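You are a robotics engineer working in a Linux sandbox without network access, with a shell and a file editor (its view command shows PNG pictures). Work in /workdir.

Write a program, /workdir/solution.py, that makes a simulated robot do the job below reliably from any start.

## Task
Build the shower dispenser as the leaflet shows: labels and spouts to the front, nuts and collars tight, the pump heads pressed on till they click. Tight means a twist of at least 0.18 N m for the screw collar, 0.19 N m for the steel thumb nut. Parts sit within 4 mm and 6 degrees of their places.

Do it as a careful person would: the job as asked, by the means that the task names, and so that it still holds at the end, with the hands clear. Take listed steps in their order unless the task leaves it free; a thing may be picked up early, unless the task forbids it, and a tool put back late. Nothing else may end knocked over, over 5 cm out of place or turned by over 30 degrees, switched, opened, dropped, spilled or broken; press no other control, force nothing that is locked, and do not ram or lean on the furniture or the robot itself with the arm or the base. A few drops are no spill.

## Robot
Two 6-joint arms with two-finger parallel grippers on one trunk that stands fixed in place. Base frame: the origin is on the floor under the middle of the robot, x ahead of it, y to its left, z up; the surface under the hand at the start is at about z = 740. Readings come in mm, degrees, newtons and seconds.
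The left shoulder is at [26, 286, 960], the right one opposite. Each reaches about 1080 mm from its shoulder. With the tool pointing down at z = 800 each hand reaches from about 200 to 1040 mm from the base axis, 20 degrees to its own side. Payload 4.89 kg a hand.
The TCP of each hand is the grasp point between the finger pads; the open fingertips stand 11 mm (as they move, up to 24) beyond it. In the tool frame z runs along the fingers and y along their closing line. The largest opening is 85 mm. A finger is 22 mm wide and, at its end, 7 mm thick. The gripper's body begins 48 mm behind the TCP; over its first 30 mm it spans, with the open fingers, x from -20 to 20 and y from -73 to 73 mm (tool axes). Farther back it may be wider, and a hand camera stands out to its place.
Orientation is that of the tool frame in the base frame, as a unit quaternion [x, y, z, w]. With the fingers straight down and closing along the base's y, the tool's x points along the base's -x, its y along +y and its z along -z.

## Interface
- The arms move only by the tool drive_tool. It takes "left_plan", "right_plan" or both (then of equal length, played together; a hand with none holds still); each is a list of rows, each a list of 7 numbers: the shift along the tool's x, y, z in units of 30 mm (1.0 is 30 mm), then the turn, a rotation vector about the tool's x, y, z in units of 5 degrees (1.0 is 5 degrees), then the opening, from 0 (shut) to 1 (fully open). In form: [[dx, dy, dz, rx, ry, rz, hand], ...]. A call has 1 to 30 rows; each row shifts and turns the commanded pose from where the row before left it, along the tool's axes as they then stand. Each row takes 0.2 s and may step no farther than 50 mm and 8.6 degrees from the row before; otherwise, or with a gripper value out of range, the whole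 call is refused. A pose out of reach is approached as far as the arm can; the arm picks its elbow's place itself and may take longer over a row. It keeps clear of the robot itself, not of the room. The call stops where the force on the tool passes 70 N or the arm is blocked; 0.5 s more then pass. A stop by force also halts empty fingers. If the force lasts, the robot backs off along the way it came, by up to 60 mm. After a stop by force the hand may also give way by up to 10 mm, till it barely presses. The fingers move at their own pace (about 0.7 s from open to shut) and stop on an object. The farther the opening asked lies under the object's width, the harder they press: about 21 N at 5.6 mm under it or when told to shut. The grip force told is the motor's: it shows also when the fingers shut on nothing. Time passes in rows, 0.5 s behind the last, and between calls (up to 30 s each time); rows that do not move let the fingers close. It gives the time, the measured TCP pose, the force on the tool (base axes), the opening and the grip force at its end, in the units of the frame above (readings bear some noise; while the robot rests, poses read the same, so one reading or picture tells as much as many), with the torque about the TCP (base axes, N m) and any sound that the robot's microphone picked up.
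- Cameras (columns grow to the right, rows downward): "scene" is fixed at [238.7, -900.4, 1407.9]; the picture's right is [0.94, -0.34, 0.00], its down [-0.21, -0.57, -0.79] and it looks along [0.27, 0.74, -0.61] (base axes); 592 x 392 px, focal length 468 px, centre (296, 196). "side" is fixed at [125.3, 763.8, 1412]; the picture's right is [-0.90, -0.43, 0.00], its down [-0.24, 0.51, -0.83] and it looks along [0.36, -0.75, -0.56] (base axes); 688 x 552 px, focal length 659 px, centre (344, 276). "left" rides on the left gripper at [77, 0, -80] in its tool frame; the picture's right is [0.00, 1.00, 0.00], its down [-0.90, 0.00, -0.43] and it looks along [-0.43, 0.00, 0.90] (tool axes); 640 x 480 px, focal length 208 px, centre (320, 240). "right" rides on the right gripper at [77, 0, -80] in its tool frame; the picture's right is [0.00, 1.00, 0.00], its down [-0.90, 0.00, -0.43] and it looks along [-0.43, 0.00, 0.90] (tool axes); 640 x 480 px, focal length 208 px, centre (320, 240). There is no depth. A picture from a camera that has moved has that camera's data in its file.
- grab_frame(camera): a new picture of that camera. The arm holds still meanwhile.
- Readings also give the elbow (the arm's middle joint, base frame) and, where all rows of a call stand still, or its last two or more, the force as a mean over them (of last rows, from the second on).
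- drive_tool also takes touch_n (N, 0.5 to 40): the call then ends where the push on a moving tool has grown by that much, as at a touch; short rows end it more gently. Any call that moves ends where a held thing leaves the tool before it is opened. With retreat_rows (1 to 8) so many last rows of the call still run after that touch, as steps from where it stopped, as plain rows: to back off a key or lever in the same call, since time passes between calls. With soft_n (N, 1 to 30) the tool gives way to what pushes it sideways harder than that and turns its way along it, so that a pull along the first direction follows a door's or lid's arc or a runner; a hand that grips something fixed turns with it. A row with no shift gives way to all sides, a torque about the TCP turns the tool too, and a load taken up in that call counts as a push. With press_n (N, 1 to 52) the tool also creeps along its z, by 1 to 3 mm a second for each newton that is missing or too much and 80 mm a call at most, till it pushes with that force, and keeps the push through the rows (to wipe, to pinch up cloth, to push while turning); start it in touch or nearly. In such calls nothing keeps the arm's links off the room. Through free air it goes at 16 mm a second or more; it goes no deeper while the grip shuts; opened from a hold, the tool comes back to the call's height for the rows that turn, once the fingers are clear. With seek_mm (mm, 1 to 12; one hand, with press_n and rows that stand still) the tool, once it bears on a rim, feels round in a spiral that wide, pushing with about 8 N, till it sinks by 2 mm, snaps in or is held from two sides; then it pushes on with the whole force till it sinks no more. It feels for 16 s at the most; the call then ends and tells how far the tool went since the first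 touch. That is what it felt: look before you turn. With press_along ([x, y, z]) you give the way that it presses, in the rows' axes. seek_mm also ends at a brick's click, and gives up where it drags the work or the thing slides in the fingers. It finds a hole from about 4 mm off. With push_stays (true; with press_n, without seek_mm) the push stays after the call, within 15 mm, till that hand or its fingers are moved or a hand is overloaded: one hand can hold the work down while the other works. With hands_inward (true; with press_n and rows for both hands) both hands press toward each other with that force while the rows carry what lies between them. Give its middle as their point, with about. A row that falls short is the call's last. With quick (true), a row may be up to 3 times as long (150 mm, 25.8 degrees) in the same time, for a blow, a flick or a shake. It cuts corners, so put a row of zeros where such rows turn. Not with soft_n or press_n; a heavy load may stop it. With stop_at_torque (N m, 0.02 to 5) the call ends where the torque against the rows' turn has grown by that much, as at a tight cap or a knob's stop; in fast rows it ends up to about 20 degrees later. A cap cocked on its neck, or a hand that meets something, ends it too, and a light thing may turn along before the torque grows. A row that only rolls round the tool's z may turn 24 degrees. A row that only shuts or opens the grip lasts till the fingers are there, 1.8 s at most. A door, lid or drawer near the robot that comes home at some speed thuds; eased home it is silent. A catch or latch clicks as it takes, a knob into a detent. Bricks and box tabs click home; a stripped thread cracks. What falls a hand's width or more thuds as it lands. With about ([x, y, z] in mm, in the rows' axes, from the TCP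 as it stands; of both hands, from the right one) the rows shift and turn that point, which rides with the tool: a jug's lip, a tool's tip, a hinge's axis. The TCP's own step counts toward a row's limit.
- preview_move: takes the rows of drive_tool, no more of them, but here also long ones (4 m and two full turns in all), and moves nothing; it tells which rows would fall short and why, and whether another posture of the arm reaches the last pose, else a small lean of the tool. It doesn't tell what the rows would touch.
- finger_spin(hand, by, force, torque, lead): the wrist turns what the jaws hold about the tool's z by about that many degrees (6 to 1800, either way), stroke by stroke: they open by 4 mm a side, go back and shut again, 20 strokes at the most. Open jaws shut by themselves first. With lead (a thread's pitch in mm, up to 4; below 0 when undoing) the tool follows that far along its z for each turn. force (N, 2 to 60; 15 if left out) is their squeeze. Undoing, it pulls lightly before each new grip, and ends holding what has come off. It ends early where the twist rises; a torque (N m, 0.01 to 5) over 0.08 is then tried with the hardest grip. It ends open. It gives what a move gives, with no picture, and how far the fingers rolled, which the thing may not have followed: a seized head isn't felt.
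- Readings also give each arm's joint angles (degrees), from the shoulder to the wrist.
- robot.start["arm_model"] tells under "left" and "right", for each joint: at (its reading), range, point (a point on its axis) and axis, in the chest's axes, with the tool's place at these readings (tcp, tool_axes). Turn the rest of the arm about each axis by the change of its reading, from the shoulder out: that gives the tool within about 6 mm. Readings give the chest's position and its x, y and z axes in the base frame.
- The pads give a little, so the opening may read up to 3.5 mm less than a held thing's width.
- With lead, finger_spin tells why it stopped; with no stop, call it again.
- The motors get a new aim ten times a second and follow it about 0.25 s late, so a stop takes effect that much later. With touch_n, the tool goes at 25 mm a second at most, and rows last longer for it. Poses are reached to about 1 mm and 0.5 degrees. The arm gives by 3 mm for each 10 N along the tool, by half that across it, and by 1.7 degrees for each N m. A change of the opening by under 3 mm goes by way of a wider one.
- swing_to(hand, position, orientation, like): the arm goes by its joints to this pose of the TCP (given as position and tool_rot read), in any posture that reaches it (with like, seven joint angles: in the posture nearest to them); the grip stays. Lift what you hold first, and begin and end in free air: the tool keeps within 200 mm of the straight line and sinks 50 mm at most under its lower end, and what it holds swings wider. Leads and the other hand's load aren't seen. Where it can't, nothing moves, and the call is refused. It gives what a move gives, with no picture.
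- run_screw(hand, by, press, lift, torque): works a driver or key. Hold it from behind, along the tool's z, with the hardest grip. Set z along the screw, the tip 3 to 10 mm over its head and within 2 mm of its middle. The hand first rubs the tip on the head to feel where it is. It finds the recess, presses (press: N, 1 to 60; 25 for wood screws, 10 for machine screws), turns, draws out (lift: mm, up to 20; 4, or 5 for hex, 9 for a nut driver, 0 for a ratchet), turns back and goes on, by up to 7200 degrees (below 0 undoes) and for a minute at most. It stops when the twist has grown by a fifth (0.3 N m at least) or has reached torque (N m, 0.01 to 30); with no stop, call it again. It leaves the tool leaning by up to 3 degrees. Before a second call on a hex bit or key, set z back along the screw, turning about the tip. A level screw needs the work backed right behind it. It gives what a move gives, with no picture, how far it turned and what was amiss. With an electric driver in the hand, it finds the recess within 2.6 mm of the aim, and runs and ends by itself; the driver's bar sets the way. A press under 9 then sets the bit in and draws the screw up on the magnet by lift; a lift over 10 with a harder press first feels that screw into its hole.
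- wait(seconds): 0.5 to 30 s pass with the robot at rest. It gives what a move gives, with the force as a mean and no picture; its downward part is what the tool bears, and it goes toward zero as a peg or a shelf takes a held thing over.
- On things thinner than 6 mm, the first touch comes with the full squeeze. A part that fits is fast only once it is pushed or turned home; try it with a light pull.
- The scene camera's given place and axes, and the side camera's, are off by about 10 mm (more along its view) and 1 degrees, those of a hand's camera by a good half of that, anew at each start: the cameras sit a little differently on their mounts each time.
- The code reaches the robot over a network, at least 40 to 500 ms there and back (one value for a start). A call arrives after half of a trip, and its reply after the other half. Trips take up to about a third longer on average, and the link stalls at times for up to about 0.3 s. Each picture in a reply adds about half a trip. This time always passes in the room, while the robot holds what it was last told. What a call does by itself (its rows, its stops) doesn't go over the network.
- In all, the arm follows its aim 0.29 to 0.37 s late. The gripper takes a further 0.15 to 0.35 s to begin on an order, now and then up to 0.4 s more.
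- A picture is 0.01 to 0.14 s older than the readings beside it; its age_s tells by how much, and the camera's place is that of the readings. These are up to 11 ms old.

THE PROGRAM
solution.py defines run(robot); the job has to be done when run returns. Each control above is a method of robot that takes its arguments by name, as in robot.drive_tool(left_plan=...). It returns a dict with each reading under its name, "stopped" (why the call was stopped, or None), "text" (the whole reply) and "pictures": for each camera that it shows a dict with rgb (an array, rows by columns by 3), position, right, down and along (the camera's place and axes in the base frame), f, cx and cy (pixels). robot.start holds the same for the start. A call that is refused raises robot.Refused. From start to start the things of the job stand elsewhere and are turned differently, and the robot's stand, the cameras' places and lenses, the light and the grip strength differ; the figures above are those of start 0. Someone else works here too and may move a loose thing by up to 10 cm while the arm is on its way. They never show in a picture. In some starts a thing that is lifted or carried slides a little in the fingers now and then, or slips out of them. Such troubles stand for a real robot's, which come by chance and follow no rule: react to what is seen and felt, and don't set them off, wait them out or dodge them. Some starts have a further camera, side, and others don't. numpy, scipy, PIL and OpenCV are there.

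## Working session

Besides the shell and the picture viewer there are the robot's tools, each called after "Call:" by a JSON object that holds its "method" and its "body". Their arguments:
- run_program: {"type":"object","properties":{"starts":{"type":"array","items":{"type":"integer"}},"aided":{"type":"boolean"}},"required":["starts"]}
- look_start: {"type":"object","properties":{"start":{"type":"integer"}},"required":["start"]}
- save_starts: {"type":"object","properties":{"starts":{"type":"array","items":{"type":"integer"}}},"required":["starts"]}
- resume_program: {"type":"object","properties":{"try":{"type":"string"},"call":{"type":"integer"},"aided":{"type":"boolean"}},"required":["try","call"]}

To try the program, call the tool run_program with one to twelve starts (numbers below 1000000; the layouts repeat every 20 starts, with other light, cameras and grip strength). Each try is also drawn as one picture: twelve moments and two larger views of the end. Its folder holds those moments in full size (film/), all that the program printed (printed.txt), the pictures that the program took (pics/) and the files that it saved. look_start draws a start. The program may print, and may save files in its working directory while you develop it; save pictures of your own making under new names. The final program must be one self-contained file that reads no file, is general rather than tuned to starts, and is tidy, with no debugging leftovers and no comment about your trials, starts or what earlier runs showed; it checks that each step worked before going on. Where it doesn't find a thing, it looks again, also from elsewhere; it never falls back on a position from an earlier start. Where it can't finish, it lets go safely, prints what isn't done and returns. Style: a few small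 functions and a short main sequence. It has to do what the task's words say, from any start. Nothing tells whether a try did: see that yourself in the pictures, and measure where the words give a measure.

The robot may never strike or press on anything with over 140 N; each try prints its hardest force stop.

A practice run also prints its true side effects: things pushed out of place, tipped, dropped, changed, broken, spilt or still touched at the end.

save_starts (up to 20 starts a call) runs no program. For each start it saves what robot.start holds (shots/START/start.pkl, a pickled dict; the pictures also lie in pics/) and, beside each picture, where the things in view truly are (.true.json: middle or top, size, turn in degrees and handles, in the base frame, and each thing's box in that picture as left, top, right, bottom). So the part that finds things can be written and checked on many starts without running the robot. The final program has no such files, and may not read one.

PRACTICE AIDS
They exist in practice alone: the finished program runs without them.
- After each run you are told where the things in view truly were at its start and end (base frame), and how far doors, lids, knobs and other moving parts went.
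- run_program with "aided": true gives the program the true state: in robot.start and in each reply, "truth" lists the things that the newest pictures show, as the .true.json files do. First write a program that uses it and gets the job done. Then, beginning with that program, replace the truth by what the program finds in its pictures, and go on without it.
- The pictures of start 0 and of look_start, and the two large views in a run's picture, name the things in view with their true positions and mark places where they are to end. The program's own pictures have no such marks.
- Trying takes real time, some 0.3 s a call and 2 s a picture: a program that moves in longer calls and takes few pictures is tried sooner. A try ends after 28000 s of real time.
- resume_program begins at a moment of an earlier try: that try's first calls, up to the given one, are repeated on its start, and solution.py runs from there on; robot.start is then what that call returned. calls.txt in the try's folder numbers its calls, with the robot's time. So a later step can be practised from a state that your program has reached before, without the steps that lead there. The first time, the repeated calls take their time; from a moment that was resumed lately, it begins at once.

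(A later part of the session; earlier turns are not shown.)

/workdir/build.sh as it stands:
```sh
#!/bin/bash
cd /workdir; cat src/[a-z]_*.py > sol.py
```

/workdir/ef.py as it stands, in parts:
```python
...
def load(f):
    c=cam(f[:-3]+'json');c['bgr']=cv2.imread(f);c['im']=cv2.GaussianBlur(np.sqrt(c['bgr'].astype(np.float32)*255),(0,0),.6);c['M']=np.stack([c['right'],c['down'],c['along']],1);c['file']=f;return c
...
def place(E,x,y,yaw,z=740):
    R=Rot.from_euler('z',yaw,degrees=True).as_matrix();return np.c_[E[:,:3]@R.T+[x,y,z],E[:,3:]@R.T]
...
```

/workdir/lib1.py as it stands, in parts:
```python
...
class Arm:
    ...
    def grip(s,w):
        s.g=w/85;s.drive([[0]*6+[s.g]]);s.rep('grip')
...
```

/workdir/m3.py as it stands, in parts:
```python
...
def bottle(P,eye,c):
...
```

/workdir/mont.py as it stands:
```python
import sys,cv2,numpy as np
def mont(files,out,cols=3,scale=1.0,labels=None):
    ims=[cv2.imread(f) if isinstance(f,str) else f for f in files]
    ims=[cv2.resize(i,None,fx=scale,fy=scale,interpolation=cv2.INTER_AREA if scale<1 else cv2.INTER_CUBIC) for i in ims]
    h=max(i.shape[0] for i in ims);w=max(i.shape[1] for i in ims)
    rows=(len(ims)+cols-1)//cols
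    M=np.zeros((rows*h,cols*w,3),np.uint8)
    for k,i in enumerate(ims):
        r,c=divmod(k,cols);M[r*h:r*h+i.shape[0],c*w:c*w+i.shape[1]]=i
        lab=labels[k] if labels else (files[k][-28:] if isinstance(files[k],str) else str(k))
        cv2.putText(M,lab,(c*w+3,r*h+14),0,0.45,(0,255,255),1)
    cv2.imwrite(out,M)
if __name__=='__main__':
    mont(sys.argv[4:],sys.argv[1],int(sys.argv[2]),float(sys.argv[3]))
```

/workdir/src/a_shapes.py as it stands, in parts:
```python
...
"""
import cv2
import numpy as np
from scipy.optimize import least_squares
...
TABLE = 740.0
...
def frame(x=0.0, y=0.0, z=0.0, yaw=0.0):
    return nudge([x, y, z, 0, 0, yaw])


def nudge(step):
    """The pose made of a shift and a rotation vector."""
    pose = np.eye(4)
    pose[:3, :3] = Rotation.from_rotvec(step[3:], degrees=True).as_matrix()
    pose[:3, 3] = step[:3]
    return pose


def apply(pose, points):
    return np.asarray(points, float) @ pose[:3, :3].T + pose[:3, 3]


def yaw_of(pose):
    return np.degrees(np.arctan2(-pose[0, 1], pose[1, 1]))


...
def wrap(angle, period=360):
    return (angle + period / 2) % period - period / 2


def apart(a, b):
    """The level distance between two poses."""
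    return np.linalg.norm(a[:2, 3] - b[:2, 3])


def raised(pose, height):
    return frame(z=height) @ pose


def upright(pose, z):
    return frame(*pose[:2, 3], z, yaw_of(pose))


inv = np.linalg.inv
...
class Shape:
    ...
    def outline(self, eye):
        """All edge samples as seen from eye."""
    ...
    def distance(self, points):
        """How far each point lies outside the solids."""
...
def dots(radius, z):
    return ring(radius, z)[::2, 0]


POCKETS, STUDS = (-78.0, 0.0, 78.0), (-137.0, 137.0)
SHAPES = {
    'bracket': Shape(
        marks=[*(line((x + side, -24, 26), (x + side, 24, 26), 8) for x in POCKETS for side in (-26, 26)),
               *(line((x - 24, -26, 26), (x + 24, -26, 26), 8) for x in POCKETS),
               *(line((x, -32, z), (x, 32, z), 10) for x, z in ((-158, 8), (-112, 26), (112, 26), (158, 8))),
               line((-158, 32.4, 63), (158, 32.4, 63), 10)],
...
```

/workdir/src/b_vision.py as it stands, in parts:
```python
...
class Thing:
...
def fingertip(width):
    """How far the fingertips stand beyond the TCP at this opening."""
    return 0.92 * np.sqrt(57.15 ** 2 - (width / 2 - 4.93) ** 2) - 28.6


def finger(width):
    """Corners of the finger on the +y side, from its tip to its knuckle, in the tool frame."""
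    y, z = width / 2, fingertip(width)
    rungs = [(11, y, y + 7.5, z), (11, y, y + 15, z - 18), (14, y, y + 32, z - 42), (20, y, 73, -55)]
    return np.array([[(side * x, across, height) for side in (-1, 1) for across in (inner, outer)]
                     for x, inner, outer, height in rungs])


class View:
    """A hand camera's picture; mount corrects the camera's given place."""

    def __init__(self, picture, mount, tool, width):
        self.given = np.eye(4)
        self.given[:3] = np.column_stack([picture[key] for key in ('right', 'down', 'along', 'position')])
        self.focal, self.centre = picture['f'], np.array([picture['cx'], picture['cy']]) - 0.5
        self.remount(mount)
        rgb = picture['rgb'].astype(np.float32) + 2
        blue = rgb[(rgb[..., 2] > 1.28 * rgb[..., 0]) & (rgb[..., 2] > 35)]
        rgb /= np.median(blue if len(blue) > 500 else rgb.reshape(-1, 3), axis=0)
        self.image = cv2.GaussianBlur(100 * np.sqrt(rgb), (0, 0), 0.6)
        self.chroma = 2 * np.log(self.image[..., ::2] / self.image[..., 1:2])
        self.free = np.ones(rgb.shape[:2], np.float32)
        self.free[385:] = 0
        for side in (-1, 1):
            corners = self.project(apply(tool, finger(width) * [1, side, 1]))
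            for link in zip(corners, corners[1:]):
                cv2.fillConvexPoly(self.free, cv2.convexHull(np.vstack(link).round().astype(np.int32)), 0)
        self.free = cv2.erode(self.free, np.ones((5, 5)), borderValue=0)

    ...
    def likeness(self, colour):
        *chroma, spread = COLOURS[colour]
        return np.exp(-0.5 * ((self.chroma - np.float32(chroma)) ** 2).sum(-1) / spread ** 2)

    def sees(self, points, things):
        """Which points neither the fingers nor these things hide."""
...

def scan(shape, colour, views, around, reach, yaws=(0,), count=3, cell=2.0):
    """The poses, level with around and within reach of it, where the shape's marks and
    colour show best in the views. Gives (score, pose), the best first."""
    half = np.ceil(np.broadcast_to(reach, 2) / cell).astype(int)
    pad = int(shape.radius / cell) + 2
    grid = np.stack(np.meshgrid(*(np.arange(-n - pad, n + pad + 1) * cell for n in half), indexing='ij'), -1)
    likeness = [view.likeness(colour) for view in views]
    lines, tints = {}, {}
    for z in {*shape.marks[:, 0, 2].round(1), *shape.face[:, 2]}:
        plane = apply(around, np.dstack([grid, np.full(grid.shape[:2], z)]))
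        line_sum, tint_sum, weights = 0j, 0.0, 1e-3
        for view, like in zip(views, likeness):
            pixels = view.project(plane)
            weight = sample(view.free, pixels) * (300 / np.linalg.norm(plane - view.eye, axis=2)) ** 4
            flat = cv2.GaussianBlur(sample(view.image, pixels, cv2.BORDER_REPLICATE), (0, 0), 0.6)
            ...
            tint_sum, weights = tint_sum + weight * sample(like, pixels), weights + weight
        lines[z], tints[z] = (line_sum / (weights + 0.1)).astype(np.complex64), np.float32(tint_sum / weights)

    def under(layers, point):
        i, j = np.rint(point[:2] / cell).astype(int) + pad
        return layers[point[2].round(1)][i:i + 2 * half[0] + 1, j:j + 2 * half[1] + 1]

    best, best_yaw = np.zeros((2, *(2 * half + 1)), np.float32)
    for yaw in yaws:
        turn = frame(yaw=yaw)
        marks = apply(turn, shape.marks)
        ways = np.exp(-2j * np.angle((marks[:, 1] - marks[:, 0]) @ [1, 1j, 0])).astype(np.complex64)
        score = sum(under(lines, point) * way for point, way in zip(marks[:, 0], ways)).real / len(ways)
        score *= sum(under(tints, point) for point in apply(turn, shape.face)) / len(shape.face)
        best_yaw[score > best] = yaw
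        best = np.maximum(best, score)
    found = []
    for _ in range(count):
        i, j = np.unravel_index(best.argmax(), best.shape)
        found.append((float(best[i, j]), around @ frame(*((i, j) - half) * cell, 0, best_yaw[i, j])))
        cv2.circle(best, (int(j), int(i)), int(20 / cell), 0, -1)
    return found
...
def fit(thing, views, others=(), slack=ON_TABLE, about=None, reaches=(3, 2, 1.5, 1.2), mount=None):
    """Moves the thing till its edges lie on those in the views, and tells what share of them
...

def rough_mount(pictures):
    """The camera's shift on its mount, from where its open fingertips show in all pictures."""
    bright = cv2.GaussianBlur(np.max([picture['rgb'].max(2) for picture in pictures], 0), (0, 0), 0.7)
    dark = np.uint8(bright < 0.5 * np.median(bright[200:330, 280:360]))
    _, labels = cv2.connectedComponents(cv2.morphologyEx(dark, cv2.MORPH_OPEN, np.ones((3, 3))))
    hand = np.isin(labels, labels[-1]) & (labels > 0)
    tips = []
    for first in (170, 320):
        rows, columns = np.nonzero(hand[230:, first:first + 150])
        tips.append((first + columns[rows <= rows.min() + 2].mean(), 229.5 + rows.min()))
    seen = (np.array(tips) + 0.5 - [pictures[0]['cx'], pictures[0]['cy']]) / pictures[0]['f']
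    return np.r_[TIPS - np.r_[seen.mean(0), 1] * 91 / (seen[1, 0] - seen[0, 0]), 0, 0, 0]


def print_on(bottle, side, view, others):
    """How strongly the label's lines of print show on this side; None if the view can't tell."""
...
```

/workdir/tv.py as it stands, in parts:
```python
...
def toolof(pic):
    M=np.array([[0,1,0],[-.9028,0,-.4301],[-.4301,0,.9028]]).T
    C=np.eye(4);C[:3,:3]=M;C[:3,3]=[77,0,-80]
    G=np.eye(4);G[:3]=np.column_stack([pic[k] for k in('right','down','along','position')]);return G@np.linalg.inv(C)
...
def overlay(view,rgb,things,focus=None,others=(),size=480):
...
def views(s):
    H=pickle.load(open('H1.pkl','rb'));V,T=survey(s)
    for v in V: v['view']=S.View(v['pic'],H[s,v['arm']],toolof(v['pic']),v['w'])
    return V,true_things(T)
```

```bash
cd /workdir; cat > src/c_arm.py <<'E'


# ---------------------------------------------------------------- arms

DOWN = np.diag([-1.0, 1, -1, 1])  # the tool pointing down; at yaw 0 its camera is on the robot's side
CAMERA = np.array([[0, -0.9028, -0.4301, 77], [1, 0, 0, 0], [0, -0.4301, 0.9028, -80], [0, 0, 0, 1]])
REACH = 915.0  # of the TCP with the tool down, from an arm's hub


class Trouble(Exception):
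    """A step has not worked."""


def hand_points(width):
    """Points all over the lower side of the hand, in the tool frame."""
    rungs = finger(width)
    links = [np.linspace(low, high, 6) for low, high in zip(rungs, rungs[1:])]
    fingers = np.concatenate([np.linspace(link[:, :2], link[:, 2:], 5).reshape(-1, 3) for link in links])
    camera = [(x, y, -74) for x in (65, 82, 100) for y in (-14, 0, 14)]
    return np.vstack([fingers, fingers * [1, -1, 1], camera, dots(55, -80), dots(15, -48)])


class Arm:
    def __init__(self, robot, name):
        self.robot, self.name, self.side = robot, name, 1 if name == 'left' else -1
        self.hub = np.array([60.0, 420 * self.side, 718])
        self.mount, self.camera_offsets = np.zeros(6), []
        self.held, self.grip, self.opening = None, None, 85.0
        self.read(robot.start)

    def read(self, reply):
        self.pose = frame(*reply[self.name + '_position'])
        self.pose[:3, :3] = Rotation.from_quat(reply[self.name + '_tool_rot']).as_matrix()
        self.width = reply[self.name + '_gripper_width']
        if self.held:
            self.held.pose = self.pose @ self.grip
        return reply

    def heading(self, pose):
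        return np.degrees(np.arctan2(pose[1, 3] - 286 * self.side, pose[0, 3] - 26))

    def twist(self, pose):
        """How far the wrist is rolled from its middle in this pose."""
        return wrap(yaw_of(pose) - self.heading(pose))

    def spare(self, pose):
        return REACH - np.linalg.norm(pose[:3, 3] - self.hub)

    def reaches(self, pose):
        return self.spare(pose) > 0 and abs(self.twist(pose)) < 160

    def path(self, start, goal, step=45.0):
        """Poses in a straight line to goal, with the wrist rolling within its range."""
        ends = []
        for pose in (start, goal):
            yaw = self.heading(pose) + self.twist(pose)
            lean = Rotation.from_matrix((frame(yaw=-yaw) @ pose @ DOWN)[:3, :3]).as_rotvec(degrees=True)
            ends.append(np.r_[pose[:3, 3], yaw, lean])
        change = ends[1] - ends[0]
        count = int(max(np.linalg.norm(change[:3]) / step, (abs(change[3]) + np.linalg.norm(change[4:])) / 8)) + 1
        return [frame(*way[:4]) @ nudge([0, 0, 0, *way[4:]]) @ DOWN for way in np.linspace(*ends, count + 1)]

    def drive(self, steps, **options):
        """Runs these steps, each a pose as seen from the one before."""
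        rows = [[*step[:3, 3] / 30, *Rotation.from_matrix(step[:3, :3]).as_rotvec(degrees=True) / 5, self.opening / 85]
                for step in steps]
        for first in range(0, len(rows), 30):
            plan = {self.name + '_plan': np.array(rows[first:first + 30]).tolist()}
            reply = self.read(self.robot.drive_tool(**plan, **options))
            if self.held and abs(self.width - HANDLING[self.held.kind].width) > 5:
                raise Trouble(f'the {self.held.kind} has left the fingers')
            if reply['stopped']:
                break
        return reply

    def move(self, goal, step=45.0, **options):
        poses = self.path(self.pose, goal, step)
        reply = self.drive([inv(a) @ b for a, b in zip(poses, poses[1:])], **options)
        if not options and np.linalg.norm((self.pose - goal)[:3, 3]) > 12:
            raise Trouble(f'the {self.name} arm fell short: {reply["stopped"]}')
        return reply

    def settle(self, goal, within=0.4):
        """Moves to goal, then takes out what error is left."""
        self.move(goal)
        for _ in range(6):
            if apart(self.pose, goal) < within and abs(wrap(yaw_of(self.pose) - yaw_of(goal))) < 0.3:
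                break
            self.move(0.3 * self.pose + 0.7 * goal)

    def lower(self, depth, force):
        """Goes straight down till it has gone so far or pushes with that force."""
        return self.move(raised(self.pose, -depth), step=4, touch_n=force)

    def set_opening(self, opening):
        self.opening = opening
        self.drive([np.eye(4)])

    def picture(self):
        """A picture, with the camera's place brought in line with the TCP's readings."""
        picture = dict(self.robot.grab_frame(camera=self.name)['pictures'][self.name])
        tool = place_of(picture) @ inv(CAMERA)
        self.camera_offsets.append((tool - self.pose)[:3, 3])
        offset = np.median(self.camera_offsets, axis=0)
        picture['position'] = picture['position'] - offset
        self.pose = frame(*-offset) @ tool
        if self.held:
            self.held.pose = self.pose @ self.grip
        return picture | {'tool': self.pose, 'width': self.width}

    def look(self):
        return View(self.picture(), self.mount)
E
cat > src/d_bench.py <<'E'


# ---------------------------------------------------------------- the bench: what lies where

# kind, colour, how many, height of the foot; those that are surest to find come first
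STOCK = [('leaflet', 'grey', 1, TABLE), ('rack', 'wood', 1, TABLE), ('bracket', 'grey', 1, TABLE),
         ('bottle', 'orange', 1, TABLE), ('bottle', 'cream', 1, TABLE), ('bottle', 'green', 1, TABLE),
         ('pump', 'grey', 3, TABLE + 8), ('collar', 'grey', 3, TABLE), ('nut', 'grey', 2, TABLE),
         ('head', 'grey', 3, TABLE)]
MIDDLE, EXTENT = (675, 0), (375, 650)  # the part of the table that the arms reach


class Bench:
    def __init__(self, robot):
        self.robot = robot
        self.arms = [Arm(robot, 'right'), Arm(robot, 'left')]
        self.things = []

    def all(self, kind):
        return [thing for thing in self.things if thing.kind == kind]

    def but(self, *things):
        return [thing for thing in self.things if thing not in things]

    def clearance(self, points, *ignored):
        """The least distance from these points to the things on the bench."""
        middle = points.mean(0)
        span = np.linalg.norm(points - middle, axis=1).max()
        return min([50, *(thing.distance(points).min() for thing in self.but(*ignored)
                          if thing.distance(middle) < span + 50)])

    def room(self, arm, poses, opening=None):
        """The least clearance of the hand, with what it holds, in these poses."""
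        points = hand_points(opening or max(arm.width, arm.opening))
        if arm.held:
            points = np.vstack([points, apply(arm.grip, arm.held.shape.outline([1e3, 0, 0])[:, 0])])
        return min(self.clearance(apply(pose, points), arm.held) for pose in poses)

    def go(self, arm, goal):
        """Takes the hand to goal: directly if that is near and free, else over all things."""
        other = self.arms[arm is self.arms[0]]
        if np.linalg.norm(other.pose[:3, 3] - self.berth(other)[:3, 3]) > 30:
            self.travel(other, self.berth(other))
        if apart(arm.pose, goal) < 120 and self.room(arm, arm.path(arm.pose, goal, 10)[1:]) > 12:
            return arm.move(goal)
        return self.travel(arm, goal)

    def travel(self, arm, goal):
        hang = arm.pose[2, 3] - arm.held.pose[2, 3] if arm.held else 24
        top = max(thing.pose[2, 3] + thing.shape.height for thing in [Thing('bottle', frame(z=TABLE + 20)), *self.things]
                  if thing is not arm.held and thing.kind != 'leaflet')
        for height in np.arange(top + 20 + hang, 1200, 25):
            route = [*self.climb(arm, arm.pose, height), *self.climb(arm, goal, height)[::-1]]
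            if self.room(arm, arm.path(route[1], route[2], 25)) > 15:
                break
        for pose in [*route, goal]:
            if np.linalg.norm(pose[:3, 3] - arm.pose[:3, 3]) > 4 or pose is goal:
                arm.move(pose)

    @staticmethod
    def climb(arm, pose, height):
        """Up from pose as far as the arm reaches, then on to that height nearer to its hub."""
        out, height = pose[:2, 3] - arm.hub[:2], max(height, pose[2, 3])
        ceiling = arm.hub[2] + np.sqrt(max(0, REACH ** 2 - out @ out))
        excess = max(0, 1 - np.sqrt(REACH ** 2 - (height - arm.hub[2]) ** 2) / np.linalg.norm(out))
        return raised(pose, np.clip(ceiling, pose[2, 3], height) - pose[2, 3]), frame(*-excess * out, height - pose[2, 3]) @ pose

    @staticmethod
    def berth(arm):
        return frame(400, 540 * arm.side, 1080) @ DOWN

    def overview(self, arm, yaw=0, shift=0):
        """Pictures of this arm's half of the table."""
        arm.opening, pictures = 85.0, []
        for x, y in ((500, 420), (720, 400), (740, 90), (500, 110)):
            self.go(arm, frame(x - shift / 2, (y + shift) * arm.side, 1060, yaw * arm.side) @ DOWN)
            pictures.append(arm.picture())
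        return pictures

    def calibrate(self, arm, pictures):
        """Finds how the camera sits on the hand, from views of the lock bar from all sides; gives the bar."""
        views = [View(picture, rough_mount(pictures)) for picture in pictures]
        pose = scan(SHAPES['bar'], 'grey', views, frame(*MIDDLE, TABLE + 12), EXTENT, range(-130, -49, 2), 1, 3)[0][1]
        for x, y, z, yaw in ((0, 0, 940, 0), (0, 40, 940, -90), (0, -40, 940, 90), (20, 0, 1040, -150 * arm.side)):
            arm.move(frame(pose[0, 3] + x, pose[1, 3] + y, z, yaw + arm.heading(pose) * (z > 1000)) @ DOWN)
            pictures = [*pictures, arm.picture()]
        results = []
        for lean in (0, 0.7, -0.7):
            mount = rough_mount(pictures) + [0, 0, 0, lean, 0, 0]
            views = [View(picture, mount) for picture in pictures]
            bar = Thing('bar', scan(SHAPES['bar'], 'grey', views[:4], pose, 20, range(-4, 5), 1)[0][1])
            fit(bar, views, slack=ON_TABLE + (0, 0, 0, 1, 1, 1), mount=mount, reaches=(8, 6, 4, 3))
            results.append((fit(bar, views, slack=ON_TABLE + (1,) * 6, mount=mount), mount, bar))
        share, arm.mount, bar = max(results, key=lambda result: result[0])
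        return bar if share > 0.65 else None

    def survey(self):
        """Calibrates both cameras and finds everything on the table."""
        views = []
        for arm in self.arms:
            for yaw, shift in ((0, 0), (30, 40), (-30, -40)):
                pictures = self.overview(arm, yaw, shift)
                bar = self.calibrate(arm, pictures)
                if bar:
                    break
            else:
                raise Trouble('the lock bar is not to be found')
            views += [View(picture, arm.mount) for picture in pictures]
        self.things = [bar, Thing('rest', upright(bar.pose, TABLE))]
        for yaw, shift in ((60, 40), (-60, -60), (None, None)):
            if self.take_stock(views):
                return
            if yaw:
                views = [View(picture, arm.mount) for arm in self.arms[::-1] for picture in self.overview(arm, yaw, shift)]
        raise Trouble('not all parts are to be found')

    def take_stock(self, views):
        """Adds the things that are still missing; tells whether all are there."""
        complete = True
        for kind, colour, count, foot in STOCK:
            missing = count - sum(thing.colour == colour for thing in self.all(kind))
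            if missing:
                found = self.candidates(Thing(kind, frame(*MIDDLE, foot), colour), views, EXTENT, missing)
                self.things += found
                complete &= len(found) == missing or kind == 'leaflet'
        return complete

    def candidates(self, thing, views, reach, count=1, turn=180):
        """Up to count things of this one's kind within reach and turn of it, in places that no other thing takes."""
        shape, others, found = thing.shape, self.but(thing), []
        cell = (1.0 if shape.radius < 40 else 2.0) * (1.5 if np.max(reach) > 50 else 1)
        turn = min(turn, shape.period / 2)
        yaws = np.linspace(-turn, turn, 2 * int(turn * shape.radius / cell / 200) + 1)
        for score, pose in scan(shape, thing.colour, views, thing.pose, reach, yaws, count + 3, cell):
            trial = Thing(thing.kind, pose, thing.colour)
            face = apply(pose, shape.face)
            taken = any(np.median(other.distance(face)) < 1.5 for other in others + found if not other.mounted)
            if score > (0.12 if thing.mounted else 0.25) and not taken and len(found) < count:
                nearest = sorted(views, key=lambda view: np.linalg.norm(view.eye - pose[:3, 3]))[:4]
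                if refit(trial, nearest, others) > 0.55:
                    found.append(trial)
        return found

    def spot(self, thing, views, reach=12, turn=10):
        """Finds the thing in these views near where it was; what is mounted moves along with it."""
        found = self.candidates(thing, views, reach, turn=turn)
        if found:
            thing.pose = found[0].pose
        return bool(found)

    def vantage(self, arm, pose, height, back=0):
        """A hand pose over pose, drawn back toward the camera's side, from which to look down on it."""
        turns = sorted(range(0, 360, 15), key=lambda turn: abs(wrap(turn)))
        for turn in turns:
            hand = frame(*pose[:2, 3], height, arm.heading(pose) + turn) @ frame(-back) @ DOWN
            hand = self.climb(arm, hand, height)[1]
            if abs(arm.twist(hand)) < 160 and self.room(arm, [hand]) > 12:
                return hand
        return self.climb(arm, frame(*pose[:2, 3], 1080, arm.heading(pose)) @ DOWN, 1080)[1]

    def nearest_arm(self, pose):
        return max(self.arms, key=lambda arm: arm.spare(pose))

    def find(self, thing):
        """Looks for a thing that is no longer where it was: from above that place, then all over the table."""
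        arm, views = self.nearest_arm(thing.pose), []
        arm.opening = 85.0
        for height, back in ((980, 0), (1040, 110), (1040, -80)):
            self.go(arm, self.vantage(arm, thing.pose, height, back))
            views.append(arm.look())
            if self.spot(thing, views, 140, 180):
                return
        for yaw, shift in ((40, 30), (-40, -40)):
            views = [View(picture, arm.mount) for arm in self.arms for picture in self.overview(arm, yaw, shift)]
            thing.pose = frame(*MIDDLE, thing.pose[2, 3])
            if self.spot(thing, views, EXTENT, 180):
                return
        raise Lost(f'a {thing.kind} is not to be found')

    def watch(self, view, part):
        """Keeps track of the loose things round the part."""
        for thing in self.but(part):
            if thing.kind in HANDLING and not thing.mounted and apart(thing.pose, part.pose) < 200:
                if view.sees(apply(thing.pose, thing.shape.face), self.but(thing)).all():
                    self.spot(thing, [view]) or self.spot(thing, [view], 120, 180)

    def face_label(self, arm, bottle):
        """Turns the bottle's frame so that its front is the side with the label."""
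        sides = {side: bottle.pose @ frame(yaw=side) @ frame(0, -25, 155, 90) @ DOWN for side in (0, 90, 180, 270)}
        seen = {}
        while len(seen) < 4 and max(seen.values(), default=0) < 0.045:
            left = [side for side in sides if side not in seen and arm.reaches(sides[side]) and self.room(arm, [sides[side]]) > 8]
            if not left:
                break
            side = min(left, key=lambda side: abs(arm.twist(sides[side]) - arm.twist(arm.pose)))
            self.go(arm, sides[side])
            view = arm.look()
            if not self.spot(bottle, [view]):
                raise Trouble('the bottle has moved')
            seen[side] = print_on(bottle, side, view, self.but(bottle))
            if seen[side] is None:
                del seen[side], sides[side]
        unseen = [side for side in (0, 90, 180, 270) if side not in seen]
        if max(seen.values(), default=0) > 0.025:
            bottle.pose = bottle.pose @ frame(yaw=max(seen, key=seen.get))
        elif len(unseen) == 1:
            bottle.pose = bottle.pose @ frame(yaw=unseen[0])
        else:
            raise Trouble('the label is not to be seen')
E
```

```text
(no output)
```

```bash
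cd /workdir; python - <<'E'
s=open('src/b_vision.py').read()
s=s.replace('''class View:
    """A hand camera's picture; mount corrects the camera's given place."""

    def __init__(self, picture, mount, tool, width):
        self.given = np.eye(4)
        self.given[:3] = np.column_stack([picture[key] for key in ('right', 'down', 'along', 'position')])
''','''def place_of(picture):
    return np.vstack([np.column_stack([picture[key] for key in ('right', 'down', 'along', 'position')]), [0, 0, 0, 1]])


class View:
    """A hand camera's picture; mount corrects the camera's given place."""

    def __init__(self, picture, mount):
        self.given = place_of(picture)
''')
s=s.replace("apply(tool, finger(width) * [1, side, 1])","apply(picture['tool'], finger(picture['width']) * [1, side, 1])")
s=s.replace('''def rough_mount(''','''def refit(thing, views, others=(), **options):
    """A fit, tried again from farther off where the first leaves many edges unexplained."""
    start = thing.pose
    best = fit(thing, views, others, **options), thing.pose
    if best[0] < 0.75:
        thing.pose = start
        best = max(best, (fit(thing, views, others, reaches=(6, 4, 2, 1.2), **options), thing.pose), key=lambda x: x[0])
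    thing.pose = best[1]
    return best[0]


def rough_mount(''')
s=s.replace('''def scan(shape, colour, views, around, reach, yaws=(0,), count=3, cell=2.0):
    """The poses, level with around and within reach of it, where the shape's marks and
    colour show best in the views. Gives (score, pose), the best first."""
    half =''','''def scan(thing, views, around, reach, turn, count=1):
    """The poses, level with around and within reach and turn of it, where the thing's marks
    and colour show best in the views. Gives (score, pose), the best first."""
    shape = thing.shape
    cell = (1.0 if shape.radius < 30 else 1.3 if shape.radius < 50 else 2.0) * np.interp(np.max(reach), (8, 50), (0.6, 1.5))
    turn = min(turn, shape.period / 2)
    half =''')
s=s.replace("view.likeness(colour) for view","view.likeness(thing.colour) for view")
s=s.replace("    for yaw in yaws:\n        turn = frame(yaw=yaw)\n        marks = apply(turn, shape.marks)","    for yaw in np.linspace(-turn, turn, 2 * round(turn * shape.radius / 240) + 1):\n        turned = frame(yaw=yaw)\n        marks = apply(turned, shape.marks)")
s=s.replace("apply(turn, shape.face)","apply(turned, shape.face)")
s=s.replace("yaw in np.linspace(-turn, turn, 2 * round(turn * shape.radius / 240) + 1):","yaw in np.arange(-steps, steps + 1) * turn / max(steps, 1):")
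s=s.replace("    turn = min(turn, shape.period / 2)\n","    turn = min(turn, shape.period / 2)\n    steps = round(turn * shape.radius / 240)\n")
open('src/b_vision.py','w').write(s)

s=open('src/d_bench.py').read()
s=s.replace("""        pose = scan(SHAPES['bar'], 'grey', views, frame(*MIDDLE, TABLE + 12), EXTENT, range(-130, -49, 2), 1, 3)[0][1]
""","""        pose = scan(Thing('bar', None), views, frame(*MIDDLE, TABLE + 12, -90), EXTENT, 45)[0][1]
""")
s=s.replace("""            bar = Thing('bar', scan(SHAPES['bar'], 'grey', views[:4], pose, 20, range(-4, 5), 1)[0][1])
""","""            bar = Thing('bar', scan(Thing('bar', None), views[:4], pose, 20, 4)[0][1])
""")
a=s.index("    def take_stock(");b=s.index("    def vantage(")
s=s[:a]+'''    def take_stock(self, views):
        """Adds the things that are still missing; tells whether all are there."""
        complete = True
        for kind, colour, count, foot in STOCK:
            missing = count - sum(thing.colour == colour for thing in self.all(kind))
            if missing:
                like = Thing(kind, frame(*MIDDLE, foot, -90), colour)
                found = self.candidates(like, views, like.pose, EXTENT, 45 if kind == 'leaflet' else 180, missing)
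                self.things += found
                complete &= len(found) == missing
        return complete

    def riders(self, thing):
        """What moves along with this thing."""
        return [other for other in self.but(thing) if other.mounted and thing.mounted and thing.kind in ('bracket', 'bar')]

    def candidates(self, thing, views, around, reach, turn, count=1):
        """Up to count things like this one, in places that no other thing takes."""
        found, riders = [], self.riders(thing)
        for score, pose in scan(thing, views, around, reach, turn, count + 3 * (np.max(reach) > 20)):
            trial, others = Thing(thing.kind, pose, thing.colour), self.but(thing, *riders)
            middle = apply(pose, [0, 0, thing.shape.height / 2])
            taken = not thing.mounted and any(other.distance(middle) < 2 for other in others + found)
            if score > (0.12 if thing.mounted else 0.25) and not taken and len(found) < count:
                others += [Thing(rider.kind, pose @ inv(thing.pose) @ rider.pose) for rider in riders]
                nearest = sorted(views, key=lambda view: np.linalg.norm(view.eye - middle))[:4]
                if refit(trial, nearest, others) > 0.5:
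                    found.append(trial)
        return found

    def spot(self, thing, views, reach=12, turn=10, around=None):
        """Finds the thing in these views, near where it was."""
        found = self.candidates(thing, views, thing.pose if around is None else around, reach, turn)
        if found:
            self.shift(thing, found[0].pose)
        return bool(found)

    def shift(self, thing, pose):
        for rider in self.riders(thing):
            rider.pose = pose @ inv(thing.pose) @ rider.pose
        thing.pose = pose

'''+s[b:]
s=s.replace("""            thing.pose = frame(*MIDDLE, thing.pose[2, 3])
            if self.spot(thing, views, EXTENT, 180):
""","""            if self.spot(thing, views, EXTENT, 180, frame(*MIDDLE, thing.pose[2, 3])):
""")
s=s.replace("raise Lost(f'a {thing.kind} is not to be found')","raise Trouble(f'a {thing.kind} is not to be found')")
open('src/d_bench.py','w').write(s)
E
cat > src/e_handling.py <<'E'


# ---------------------------------------------------------------- handling one part

ANY = tuple(range(0, 360, 15))
# tips: the fingertips' height over the part's foot; width: as gripped; wide, loose: the openings to take it and
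# to let it go; turns: the hand's yaws on it; stops: heights over its place at which to take aim; proud: how far
# over its place it comes to rest before it is screwed or pressed home
Handling = namedtuple('Handling', 'tips width wide loose turns stops proud')
HANDLING = {
    'bottle': Handling(64, 50, 72, 60, (0, 90, 180, 270), (24,), 0),
    'bar': Handling(1.5, 40, 54, 50, (0, 180), (32,), 0),
    'nut': Handling(2.5, 24, 44, 36, ANY, (21,), 6),
    'pump': Handling(97, 12, 34, 30, ANY, (97, 42), 0),
    'collar': Handling(3, 33, 52, 44, ANY, (48, 20), 6),
    'head': Handling(3, 24, 44, 36, (60, 75, 90, 105, 120, 240, 255, 270, 285, 300), (14,), 5),
}


class Place:
    """Where a part goes: at x and z in its host's frame, facing the way the bracket does."""

    def __init__(self, bench, host, x, z):
        self.bracket, self.host, self.point = bench.all('bracket')[0], host, (x, 0, z)

    def pose(self):
        return frame(*apply(self.host.pose, self.point), yaw_of(self.bracket.pose))


def hand_on(kind, pose, turn):
    how = HANDLING[kind]
    return pose @ frame(z=how.tips + fingertip(how.width), yaw=turn) @ DOWN


def rate(bench, arm, part, pose, turn, opening):
    """How well the arm can hold the part in this pose with this turn: its clearance, less a little for awkwardness."""
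    hand = hand_on(part.kind, pose, turn)
    if not arm.reaches(raised(hand, HANDLING[part.kind].stops[0] + 10)):
        return -np.inf
    room = bench.clearance(apply(hand, hand_points(opening)), part)
    return min(room, 12) - abs(arm.twist(hand)) / 200 - max(0, 1 - arm.spare(hand) / 100)


def plan(bench, part, start, goal):
    """The best arm for taking the part from start to goal and its turns at both, or None."""
    how, options = HANDLING[part.kind], []
    for arm in bench.arms:
        takes = {turn: rate(bench, arm, part, start, turn, how.wide) for turn in how.turns}
        puts = {turn: rate(bench, arm, part, goal, turn, how.loose) for turn in how.turns}
        options += [(min(takes[take], puts[put]) + (takes[take] + puts[put]) / 10, arm, take, put)
                    for take in takes for put in puts if take == put or part.kind not in ('bottle', 'head')]
    best = max(options, key=lambda option: option[0])
    return best[1:] if best[0] > 2 else None


def free_spots(bench, part):
    """Poses for the part on bare table, those midway between the arms first."""
    first = bench.all('rest')[0].pose[0, 3] - 60
    poses = [frame(x, y, TABLE, yaw_of(part.pose)) for x in np.arange(first, 750, 30) for y in range(-420, 421, 30)]
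    poses.sort(key=lambda pose: -min(arm.spare(pose) for arm in bench.arms))
    return (pose for pose in poses
            if bench.clearance(apply(pose, dots(part.shape.radius, 10)), part) > 40)


def inspect(bench, arm, part):
    """Goes over the part and finds it precisely, wherever it has got to."""
    for _ in range(3):
        bench.go(arm, bench.vantage(arm, part.pose, max(930, part.pose[2, 3] + part.shape.height + 90)))
        view = arm.look()
        if bench.spot(part, [view]):
            return bench.watch(view, part)
        if not bench.spot(part, [view], 120, 180):
            bench.find(part)
        arm = arm if arm.spare(part.pose) > 0 else bench.nearest_arm(part.pose)
    raise Trouble(f'the {part.kind} does not show clearly')


def regard(bench, arm, view):
    """Measures how the held part sits in the fingers; tells how far it has slid."""
    part = arm.held
    before = part.pose
    score, part.pose = scan(part, [view], before, 7, 25 if part.kind == 'head' else 0)[0]
    slack = (5, 1, 0.3, 1, 4, 15 * (part.shape.period > 0))
    if refit(part, [view], slack=slack, about=arm.pose) < 0.45:
        part.pose = before
    arm.grip = inv(arm.pose) @ part.pose
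    ends = part.shape.edges[:, 0]
    return np.linalg.norm(apply(part.pose, ends) - apply(before, ends), axis=1).max()


def take(bench, arm, part, turn):
    how = HANDLING[part.kind]
    over = part.shape.height - how.tips + 12
    arm.opening = how.wide
    bench.go(arm, raised(hand_on(part.kind, part.pose, turn), over + 25))
    if not bench.spot(part, [arm.look()]):
        raise Trouble(f'the {part.kind} has moved')
    hand = hand_on(part.kind, part.pose, turn)
    arm.settle(raised(hand, over), 1)
    arm.lower(arm.pose[2, 3] - hand[2, 3] - 1, 8)
    if arm.pose[2, 3] > hand[2, 3] + 3.5:
        raise Trouble('the fingers have met something')
    arm.settle(hand)
    arm.set_opening(0)
    if abs(arm.width - how.width) > 4:
        raise Trouble(f'the fingers have missed the {part.kind}')
    view = arm.look()
    arm.held, arm.grip, part.mounted = part, inv(arm.pose) @ part.pose, False
    arm.grip[1, 3] = 0
    part.pose = arm.pose @ arm.grip
    regard(bench, arm, view)
    arm.move(raised(arm.pose, how.stops[0] + 8), step=12)


def let_go(bench, arm, part):
    """Opens the fingers and lifts them clear of the part."""
    how = HANDLING[part.kind]
    arm.held = None
    arm.set_opening(how.loose)
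    arm.move(raised(arm.pose, part.shape.height - how.tips + 25), step=15)


def set_down(bench, arm, pose, turn):
    part = arm.held
    bench.go(arm, raised(hand_on(part.kind, pose, turn), HANDLING[part.kind].stops[0] + 20))
    regard(bench, arm, arm.look())
    arm.settle(raised(upright(part.pose, pose[2, 3]), 15) @ inv(arm.grip), 1)
    arm.lower(25, 4)
    part.pose = upright(part.pose, pose[2, 3])
    let_go(bench, arm, part)


def sight(bench, arm, place, hand):
    """Finds the assembly, and on it the place's host, from over the place."""
    anchor = ([bar for bar in bench.all('bar') if bar.mounted] or [place.bracket])[0]
    height = HANDLING[arm.held.kind].stops[0] + 60
    back = {'bottle': (-70, 0), 'bar': (-40, 100)}.get(arm.held.kind, (-15, 0))
    for _ in range(3):
        over = raised(place.pose() @ hand, height)
        options = [over @ frame(back[0], side * back[1]) for side in (1, -1)]
        bench.go(arm, bench.climb(arm, max(options, key=arm.spare), over[2, 3])[1])
        view = arm.look()
        regard(bench, arm, view)
        if bench.spot(anchor, [view]) and (place.host is anchor or bench.spot(place.host, [view], 5)):
            return
        if not bench.spot(anchor, [view], 120, 60):
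            bench.find(anchor)
    raise Trouble(f'the {place.host.kind} does not show clearly')


def offer(bench, arm, place, turn):
    """Brings the held part down onto its place; tells how far over it the part has come to rest."""
    part, how = arm.held, HANDLING[arm.held.kind]
    sight(bench, arm, place, hand_on(part.kind, np.eye(4), turn))
    spin = frame(yaw=0 if part.kind in ('bottle', 'head') else turn - yaw_of(inv(arm.grip)))
    if part.kind == 'bar':
        spin = frame(yaw=180 * round(yaw_of(spin) / 180))

    def aim(height):
        return raised(place.pose() @ spin, height) @ inv(arm.grip)

    def height():
        return part.pose[2, 3] - place.pose()[2, 3]

    bench.go(arm, aim(how.stops[0] + 25))
    for stop, following in zip(how.stops, (*how.stops[1:], -2)):
        for _ in range(4):
            arm.settle(aim(stop))
            if regard(bench, arm, arm.look()) < 0.6:
                break
        arm.lower(height() - following, 5)
        if height() > max(following, how.proud) + 2.5:
            arm.drive([np.eye(4)] * 3, press_n=6, seek_mm=3)
            arm.lower(max(0.5, height() - following), 5)
        if height() > max(following, how.proud) + 2.5:
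            break
    return height()


def insert(bench, arm, place, turn):
    """Puts the held part in its place, as far as it goes by itself, and keeps hold of it."""
    part, how = arm.held, HANDLING[arm.held.kind]
    for _ in range(3):
        if offer(bench, arm, place, turn) < how.proud + 2.5:
            part.mounted = True
            return
        arm.move(raised(arm.pose, place.pose()[2, 3] + how.stops[0] + 10 - part.pose[2, 3]), step=10)
    raise Trouble(f'the {part.kind} does not go into its place')


def bring(bench, part, place):
    """Takes the part to its place, by way of a spot that both arms reach if need be; gives the arm that holds it."""
    for _ in range(2):
        route = plan(bench, part, part.pose, place.pose())
        arm = route[0] if route else bench.nearest_arm(part.pose)
        arm.opening = 85.0 if part.kind == 'bottle' else HANDLING[part.kind].wide + 10
        inspect(bench, arm, part)
        if part.kind == 'bottle':
            bench.face_label(arm, part)
        route = plan(bench, part, part.pose, place.pose())
        if route:
            take(bench, route[0], part, route[1])
            insert(bench, route[0], place, route[2])
            return route[0]
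        relay(bench, part, place)
    raise Trouble(f'no hand can bring the {part.kind} to its place')


def relay(bench, part, place):
    """Puts the part where a hand can take it on from: on the table, a pump in a free bottle."""
    if part.kind == 'pump':
        necks = [Place(bench, bottle, *place.point[::2]) for bottle in bench.all('bottle')
                 if all(apart(bottle.pose, pump.pose) > 20 for pump in bench.all('pump'))]
    for stop in necks if part.kind == 'pump' else islice(free_spots(bench, part), 30):
        pose = stop.pose() if part.kind == 'pump' else stop
        route = plan(bench, part, part.pose, pose)
        if route and plan(bench, part, pose, place.pose()):
            arm = route[0]
            take(bench, arm, part, route[1])
            if part.kind != 'pump':
                return set_down(bench, arm, pose, route[2])
            insert(bench, arm, stop, route[2])
            let_go(bench, arm, part)
            part.pose = stop.pose()
            return
    raise Trouble(f'no hand can get at the {part.kind}')
E
cat > src/f_job.py <<'E'


# ---------------------------------------------------------------- the job

THREADS = {'nut': (1, 0.3), 'collar': (3, 0.3)}  # pitch, and the twist to tighten with


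def tighten(bench, arm, part, place):
    """Screws the part home, with the hand centred on the thread."""
    how, (pitch, torque) = HANDLING[part.kind], THREADS[part.kind]
    arm.held = None
    arm.set_opening(how.loose)
    turn = yaw_of(arm.pose) - yaw_of(place.pose())
    arm.settle(hand_on(part.kind, raised(place.pose(), how.proud), turn), 0.3)
    rolled = 0
    for _ in range(4):
        reply = arm.read(bench.robot.finger_spin(hand=arm.name, by=1800, force=15, torque=torque, lead=pitch))
        rolled += reply['fingers rolled']
        if 'rose to the torque' in (reply['stopped'] or ''):
            break
    else:
        raise Trouble(f'the {part.kind} does not get tight')
    if rolled * pitch / 360 < how.proud - 1.5:
        raise Trouble(f'the {part.kind} is stuck on its thread')


def press_on(bench, arm, part, place):
    """Presses the head on till it clicks."""
    reply = arm.lower(part.pose[2, 3] - place.pose()[2, 3] + 8, 19)
    if 'snap' not in reply['text']:
        raise Trouble('the head has not clicked')


def confirm(bench, arm, part, place):
    """Checks by sight that the part sits in its place."""
    part.pose = place.pose()
    for back in (0, 40):
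        bench.go(arm, bench.vantage(arm, part.pose, part.pose[2, 3] + part.shape.height + 70, back))
        if bench.spot(part, [arm.look()], 6):
            turned = wrap(yaw_of(part.pose) - yaw_of(place.pose())) * (part.shape.period > 0)
            if apart(part.pose, place.pose()) < 3 and abs(turned) < 4:
                return
    raise Trouble(f'the {part.kind} is not seen in its place')


def recover(bench, part):
    """Frees the hands after a step that failed."""
    for arm in bench.arms:
        if arm.held and abs(arm.width - HANDLING[part.kind].width) < 5:
            raise Trouble('recover while holding')
        if arm.held:
            arm.held, part.mounted = None, False
            part.pose = upright(part.pose, {'bar': TABLE + 12, 'pump': TABLE + 8}.get(part.kind, TABLE))
        if arm.pose[2, 3] < 930:
            arm.set_opening(max(arm.width, HANDLING[part.kind].loose))
            arm.move(bench.climb(arm, arm.pose, 930)[0], step=15)


def install(bench, part, place):
    for attempt in range(5):
        try:
            arm = bring(bench, part, place)
            if part.kind in THREADS:
                tighten(bench, arm, part, place)
            if part.kind == 'head':
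                press_on(bench, arm, part, place)
            let_go(bench, arm, part)
            return confirm(bench, arm, part, place)
        except Trouble as trouble:
            print(f'{trouble}; trying again')
            if part.mounted and part.kind in ('nut', 'collar', 'head'):
                raise
            recover(bench, part)
    raise Trouble(f'a {part.kind} could not be fitted')


def make_room(bench, bar, place):
    """Slides the bracket, by its middle bottle, off the bar till a hand fits in between."""
    bracket, handle = place.bracket, min(bench.all('bottle'), key=lambda bottle: apart(bottle.pose, place.pose()))
    start = bracket.pose
    away = np.sign(apply(inv(bar.pose), start[:3, 3])[1]) * bar.pose[:3, 1]
    for distance in range(0, 46, 3):
        bench.shift(bracket, frame(*away * distance) @ start)
        route = plan(bench, bar, bar.pose, place.pose())
        bench.shift(bracket, start)
        if route:
            break
    if distance and route:
        arm, turn, _ = plan(bench, handle, handle.pose, handle.pose)
        grasp(bench, arm, handle, turn)
        step = frame(*away * (distance + 4))
        arm.move(step @ arm.pose, step=3, touch_n=25)
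        arm.move(frame(*-away) @ arm.pose)
        let_go(bench, arm, handle)
        handle.pose, handle.mounted = start @ frame(z=8), True
        bench.shift(bracket, frame(*away * (distance + 2)) @ start)
        inspect(bench, arm, bracket)


def next_part(bench, kind, colour='grey'):
    """The loose part of this kind that has the most room round it."""
    loose = [part for part in bench.all(kind) if not part.mounted and part.colour == colour]
    return max(loose, key=lambda part: bench.clearance(apply(part.pose, dots(25, part.shape.height)), part))


def build(bench):
    bench.survey()
    bracket, bar = bench.all('bracket')[0], bench.all('bar')[0]
    bracket.mounted = True
    for colour, x in zip(('orange', 'cream', 'green'), POCKETS):
        install(bench, next_part(bench, 'bottle', colour), Place(bench, bracket, x, 8))
    make_room(bench, bar, Place(bench, bracket, 0, 93))
    install(bench, bar, Place(bench, bracket, 0, 93))
    for x in STUDS:
        install(bench, next_part(bench, 'nut'), Place(bench, bar, x, 8))
    for bottle in sorted(bench.all('bottle'), key=lambda bottle: -apart(bottle.pose, bench.all('rack')[0].pose)):
        install(bench, next_part(bench, 'pump'), Place(bench, bottle, 0, 21))
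    for kind, z in (('collar', 79), ('head', 112)):
        for pump in bench.all('pump'):
            install(bench, next_part(bench, kind), Place(bench, pump, 0, z))


def run(robot):
    bench = Bench(robot)
    try:
        build(bench)
        print('The dispenser is built.')
    except Trouble as trouble:
        print('Not finished:', trouble)
    for arm in bench.arms:
        bench.travel(arm, bench.berth(arm))
E
python - <<'E'
s=open('/workdir/src/e_handling.py').read()
s=s.replace("def take(bench, arm, part, turn):\n","def grasp(bench, arm, part, turn):\n")
s=s.replace("""    regard(bench, arm, view)
    arm.move(raised(arm.pose, how.stops[0] + 8), step=12)
""","""    regard(bench, arm, view)


def take(bench, arm, part, turn):
    grasp(bench, arm, part, turn)
    arm.move(raised(arm.pose, HANDLING[part.kind].stops[0] + 8), step=12)
""")
open('/workdir/src/e_handling.py','w').write(s)
s=open('/workdir/src/a_shapes.py').read()
s=s.replace("import cv2\n","from collections import namedtuple\nfrom itertools import islice\n\nimport cv2\n")
open('/workdir/src/a_shapes.py','w').write(s)
s=open('/workdir/tv.py').read()
s=s.replace("S.View(v['pic'],H[s,v['arm']],toolof(v['pic']),v['w'])","S.View(v['pic']|dict(tool=toolof(v['pic']),width=v['w']),H[s,v['arm']])")
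open('/workdir/tv.py','w').write(s)
E
./build.sh; cat > td.py <<'E'
from tv import *
import sys
from multiprocessing import Pool
class R: start=pickle.load(open('shots/0/start.pkl','rb'))
def one(s):
    V,TT=views(s);vs=[v['view'] for v in V if v['tag']=='survey'];b=S.Bench(R);bar=[t for t in TT if t.kind=='bar'][0]
    b.things=[bar,S.Thing('rest',S.upright(bar.pose,740))];t0=time.time();log=[]
    rf=S.refit
    def refit(t,*a,**k):
        q=rf(t,*a,**k);tr=[u for u in TT if u.kind==t.kind];log.append(f"{t.kind[:3]}{'' if not tr or min(S.apart(u.pose,t.pose) for u in tr)<4 else 'X'} {q:.2f}");return q
    S.refit=refit;ok=b.take_stock(vs);S.refit=rf
    return f'{s} {ok} {time.time()-t0:.0f}s '+' '.join(log)
if __name__=='__main__':
    with Pool(2) as p:
        for o in p.imap(one,range(1,21)): print(o,flush=True)
E
export OMP_NUM_THREADS=1 OPENBLAS_NUM_THREADS=1; python td.py
```

```text
1 False 34s lea 0.46 lea 0.48 lea 0.32 lea 0.44 rac 0.60 bra 0.90 bot 0.77 pum 0.89 pum 0.89 pum 0.85 col 0.92 col 0.96 col 0.87 nut 0.99 nutX 0.46 nutX 0.43 hea 0.85 hea 0.89 heaX 0.45 heaX 0.42 heaX 0.38
2 False 34s lea 0.47 lea 0.48 lea 0.44 lea 0.49 rac 0.65 bra 0.80 bot 0.56 bot 0.68 bot 0.56 pum 0.76 pum 0.77 col 0.69 col 0.66 nut 0.96 nut 0.93 hea 0.75 hea 0.73 hea 0.77
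3 False 30s lea 0.50 rac 0.52 bra 0.85 bot 0.67 bot 0.77 bot 0.68 pum 0.86 col 0.91 nut 0.97 nut 0.98 hea 0.94 hea 0.87 hea 0.84
4 False 30s lea 0.59 rac 0.40 bra 0.89 bot 0.70 bot 0.74 bot 0.73 pum 0.72 col 0.87 col 0.80 nut 0.99 nut 0.96 hea 0.94 hea 0.88 hea 0.88
5 False 34s lea 0.50 rac 0.63 bra 0.81 bot 0.62 bot 0.47 pum 0.76 pum 0.79 pum 0.85 col 0.72 col 0.63 col 0.68 nut 0.93 nutX 0.42 nutX 0.45 hea 0.71 hea 0.75 heaX 0.43
6 False 30s lea 0.61 rac 0.53 bra 0.85 bot 0.56 bot 0.69 bot 0.59 pum 0.77 col 0.76 col 0.89 nut 0.93 nut 0.95 hea 0.83 hea 0.80 hea 0.79
7 False 31s lea 0.66 rac 0.66 bra 0.88 bot 0.75 bot 0.68 pum 0.92 pum 0.87 pum 0.86 col 0.89 col 0.89 col 0.92 nut 0.99 nutX 0.48 nutX 0.40 nutX 0.45 hea 0.87 hea 0.87 hea 0.91
8 False 30s lea 0.55 rac 0.66 bra 0.88 bot 0.66 bot 0.72 pum 0.90 pum 0.88 pum 0.87 col 0.95 col 0.92 col 0.92 nut 1.00 nut 0.97 hea 0.89 hea 0.87
9 False 30s lea 0.56 rac 0.63 bra 0.79 bot 0.65 bot 0.66 pum 0.73 pum 0.72 pum 0.73 col 0.53 col 0.62 col 0.64 nut 1.00 nut 0.89 hea 0.87 hea 0.84
10 False 27s lea 0.59 rac 0.56 bra 0.91 bot 0.69 pum 0.87 pum 0.75 pum 0.90 col 0.90 col 0.92 col 0.85 nut 0.96 nutX 0.43 hea 0.83 hea 0.86
11 False 28s lea 0.63 rac 0.82 bra 0.86 bot 0.70 bot 0.67 pum 0.85 pum 0.91 pum 0.92 col 0.85 col 0.85 col 0.91 nut 0.99 nutX 0.45 nutX 0.41 nutX 0.38 hea 0.92 hea 0.93 hea 0.87
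12 False 28s lea 0.60 rac 0.62 bra 0.88 bot 0.64 bot 0.76 bot 0.57 pum 0.85 pum 0.84 col 0.89 col 0.88 col 0.86 nut 0.99 nut 0.99 hea 0.84 hea 0.86 hea 0.84
13 False 31s lea 0.58 rac 0.74 bra 0.80 bot 0.70 pum 0.81 pum 0.82 pumX 0.18 col 0.72 col 0.77 nut 0.92 nut 0.96 hea 0.81 hea 0.86 hea 0.86
14 False 29s lea 0.52 rac 0.73 bra 0.84 bot 0.68 bot 0.68 pum 0.83 pum 0.83 pum 0.80 col 0.86 col 0.87 col 0.83 nut 0.99 nut 0.93 hea 0.87
15 False 32s lea 0.43 lea 0.46 lea 0.31 lea 0.34 rac 0.60 bra 0.85 bot 0.62 pum 0.80 pum 0.78 pum 0.76 col 0.89 col 0.78 nut 0.98 nut 0.92 hea 0.93 hea 0.89
16 False 32s lea 0.57 rac 0.56 bra 0.89 bot 0.71 pum 0.86 pum 0.87 pum 0.83 col 0.75 col 0.83 col 0.82 nut 0.97 nutX 0.40 hea 0.85 hea 0.86 heaX 0.44
17 False 35s lea 0.58 rac 0.62 bra 0.89 bot 0.72 bot 0.73 pum 0.78 pum 0.75 pum 0.74 col 0.81 col 0.77 col 0.82 nut 0.98 nutX 0.45 nutX 0.33 hea 0.89 hea 0.90
18 False 33s lea 0.47 lea 0.45 lea 0.45 lea 0.35 rac 0.70 bra 0.82 bot 0.67 pum 0.75 pum 0.77 pum 0.76 col 0.76 col 0.64 col 0.67 nut 0.96 hea 0.91 hea 0.90
19 False 40s lea 0.62 rac 0.63 bra 0.84 bot 0.66 bot 0.61 bot 0.66 pum 0.77 pum 0.74 pum 0.73 col 0.64 col 0.62 col 0.70 nut 0.97 nut 0.97 hea 0.88 hea 0.87
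20 False 38s lea 0.57 rac 0.40 bra 0.88 bot 0.74 bot 0.60 pum 0.68 pumX 0.17 col 0.93 nut 0.93 nut 0.92 hea 0.92 hea 0.73 hea 0.77
```

```bash
cd /workdir; export OMP_NUM_THREADS=1 OPENBLAS_NUM_THREADS=1; python - <<'E'
s=open('src/d_bench.py').read()
s=s.replace("MIDDLE, EXTENT = (675, 0), (375, 650)  # the part of the table that the arms reach","MIDDLE, EXTENT = frame(675, 0, 0, -90), (650, 375)  # the part of the table that the arms reach")
s=s.replace("frame(*MIDDLE, TABLE + 12, -90)","raised(MIDDLE, TABLE + 12)").replace("frame(*MIDDLE, foot, -90)","raised(MIDDLE, foot)").replace("frame(*MIDDLE, thing.pose[2, 3])","raised(MIDDLE, thing.pose[2, 3])")
open('src/d_bench.py','w').write(s)
E
./build.sh; cat > tb.py <<'E'
from tv import *
ims=[]
for s in (1,15):
    V,TT=views(s);vs=[v for v in V if v['tag']=='survey'];W=[v['view'] for v in vs]
    for k,c,turn in(('leaflet','grey',45),('rack','wood',180)):
        t=S.Thing(k,None,c);t.pose=S.scan(t,W,S.raised(S.MIDDLE,740),S.EXTENT,turn)[0][1];print(S.refit(t,W),t.pose[:3,3],S.yaw_of(t.pose))
        v=vs[2] if k=='leaflet' else vs[0];ims.append(overlay(v['view'],v['pic']['rgb'],[t],size=640))
mont(ims,'v/a.png',2)
E
python tb.py
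```

```text
0.46654275092936803 [733.65049063  35.14472889 740.        ] -93.97551728129613
0.6091127098321343 [ 647.21093722 -246.28466496  740.        ] -90.0243325679946
0.42994241842610365 [758.23884369 -96.13709389 740.        ] -74.29242065823105
0.6231884057971014 [ 597.12454136 -302.65442515  740.        ] -90.1618931346799
```

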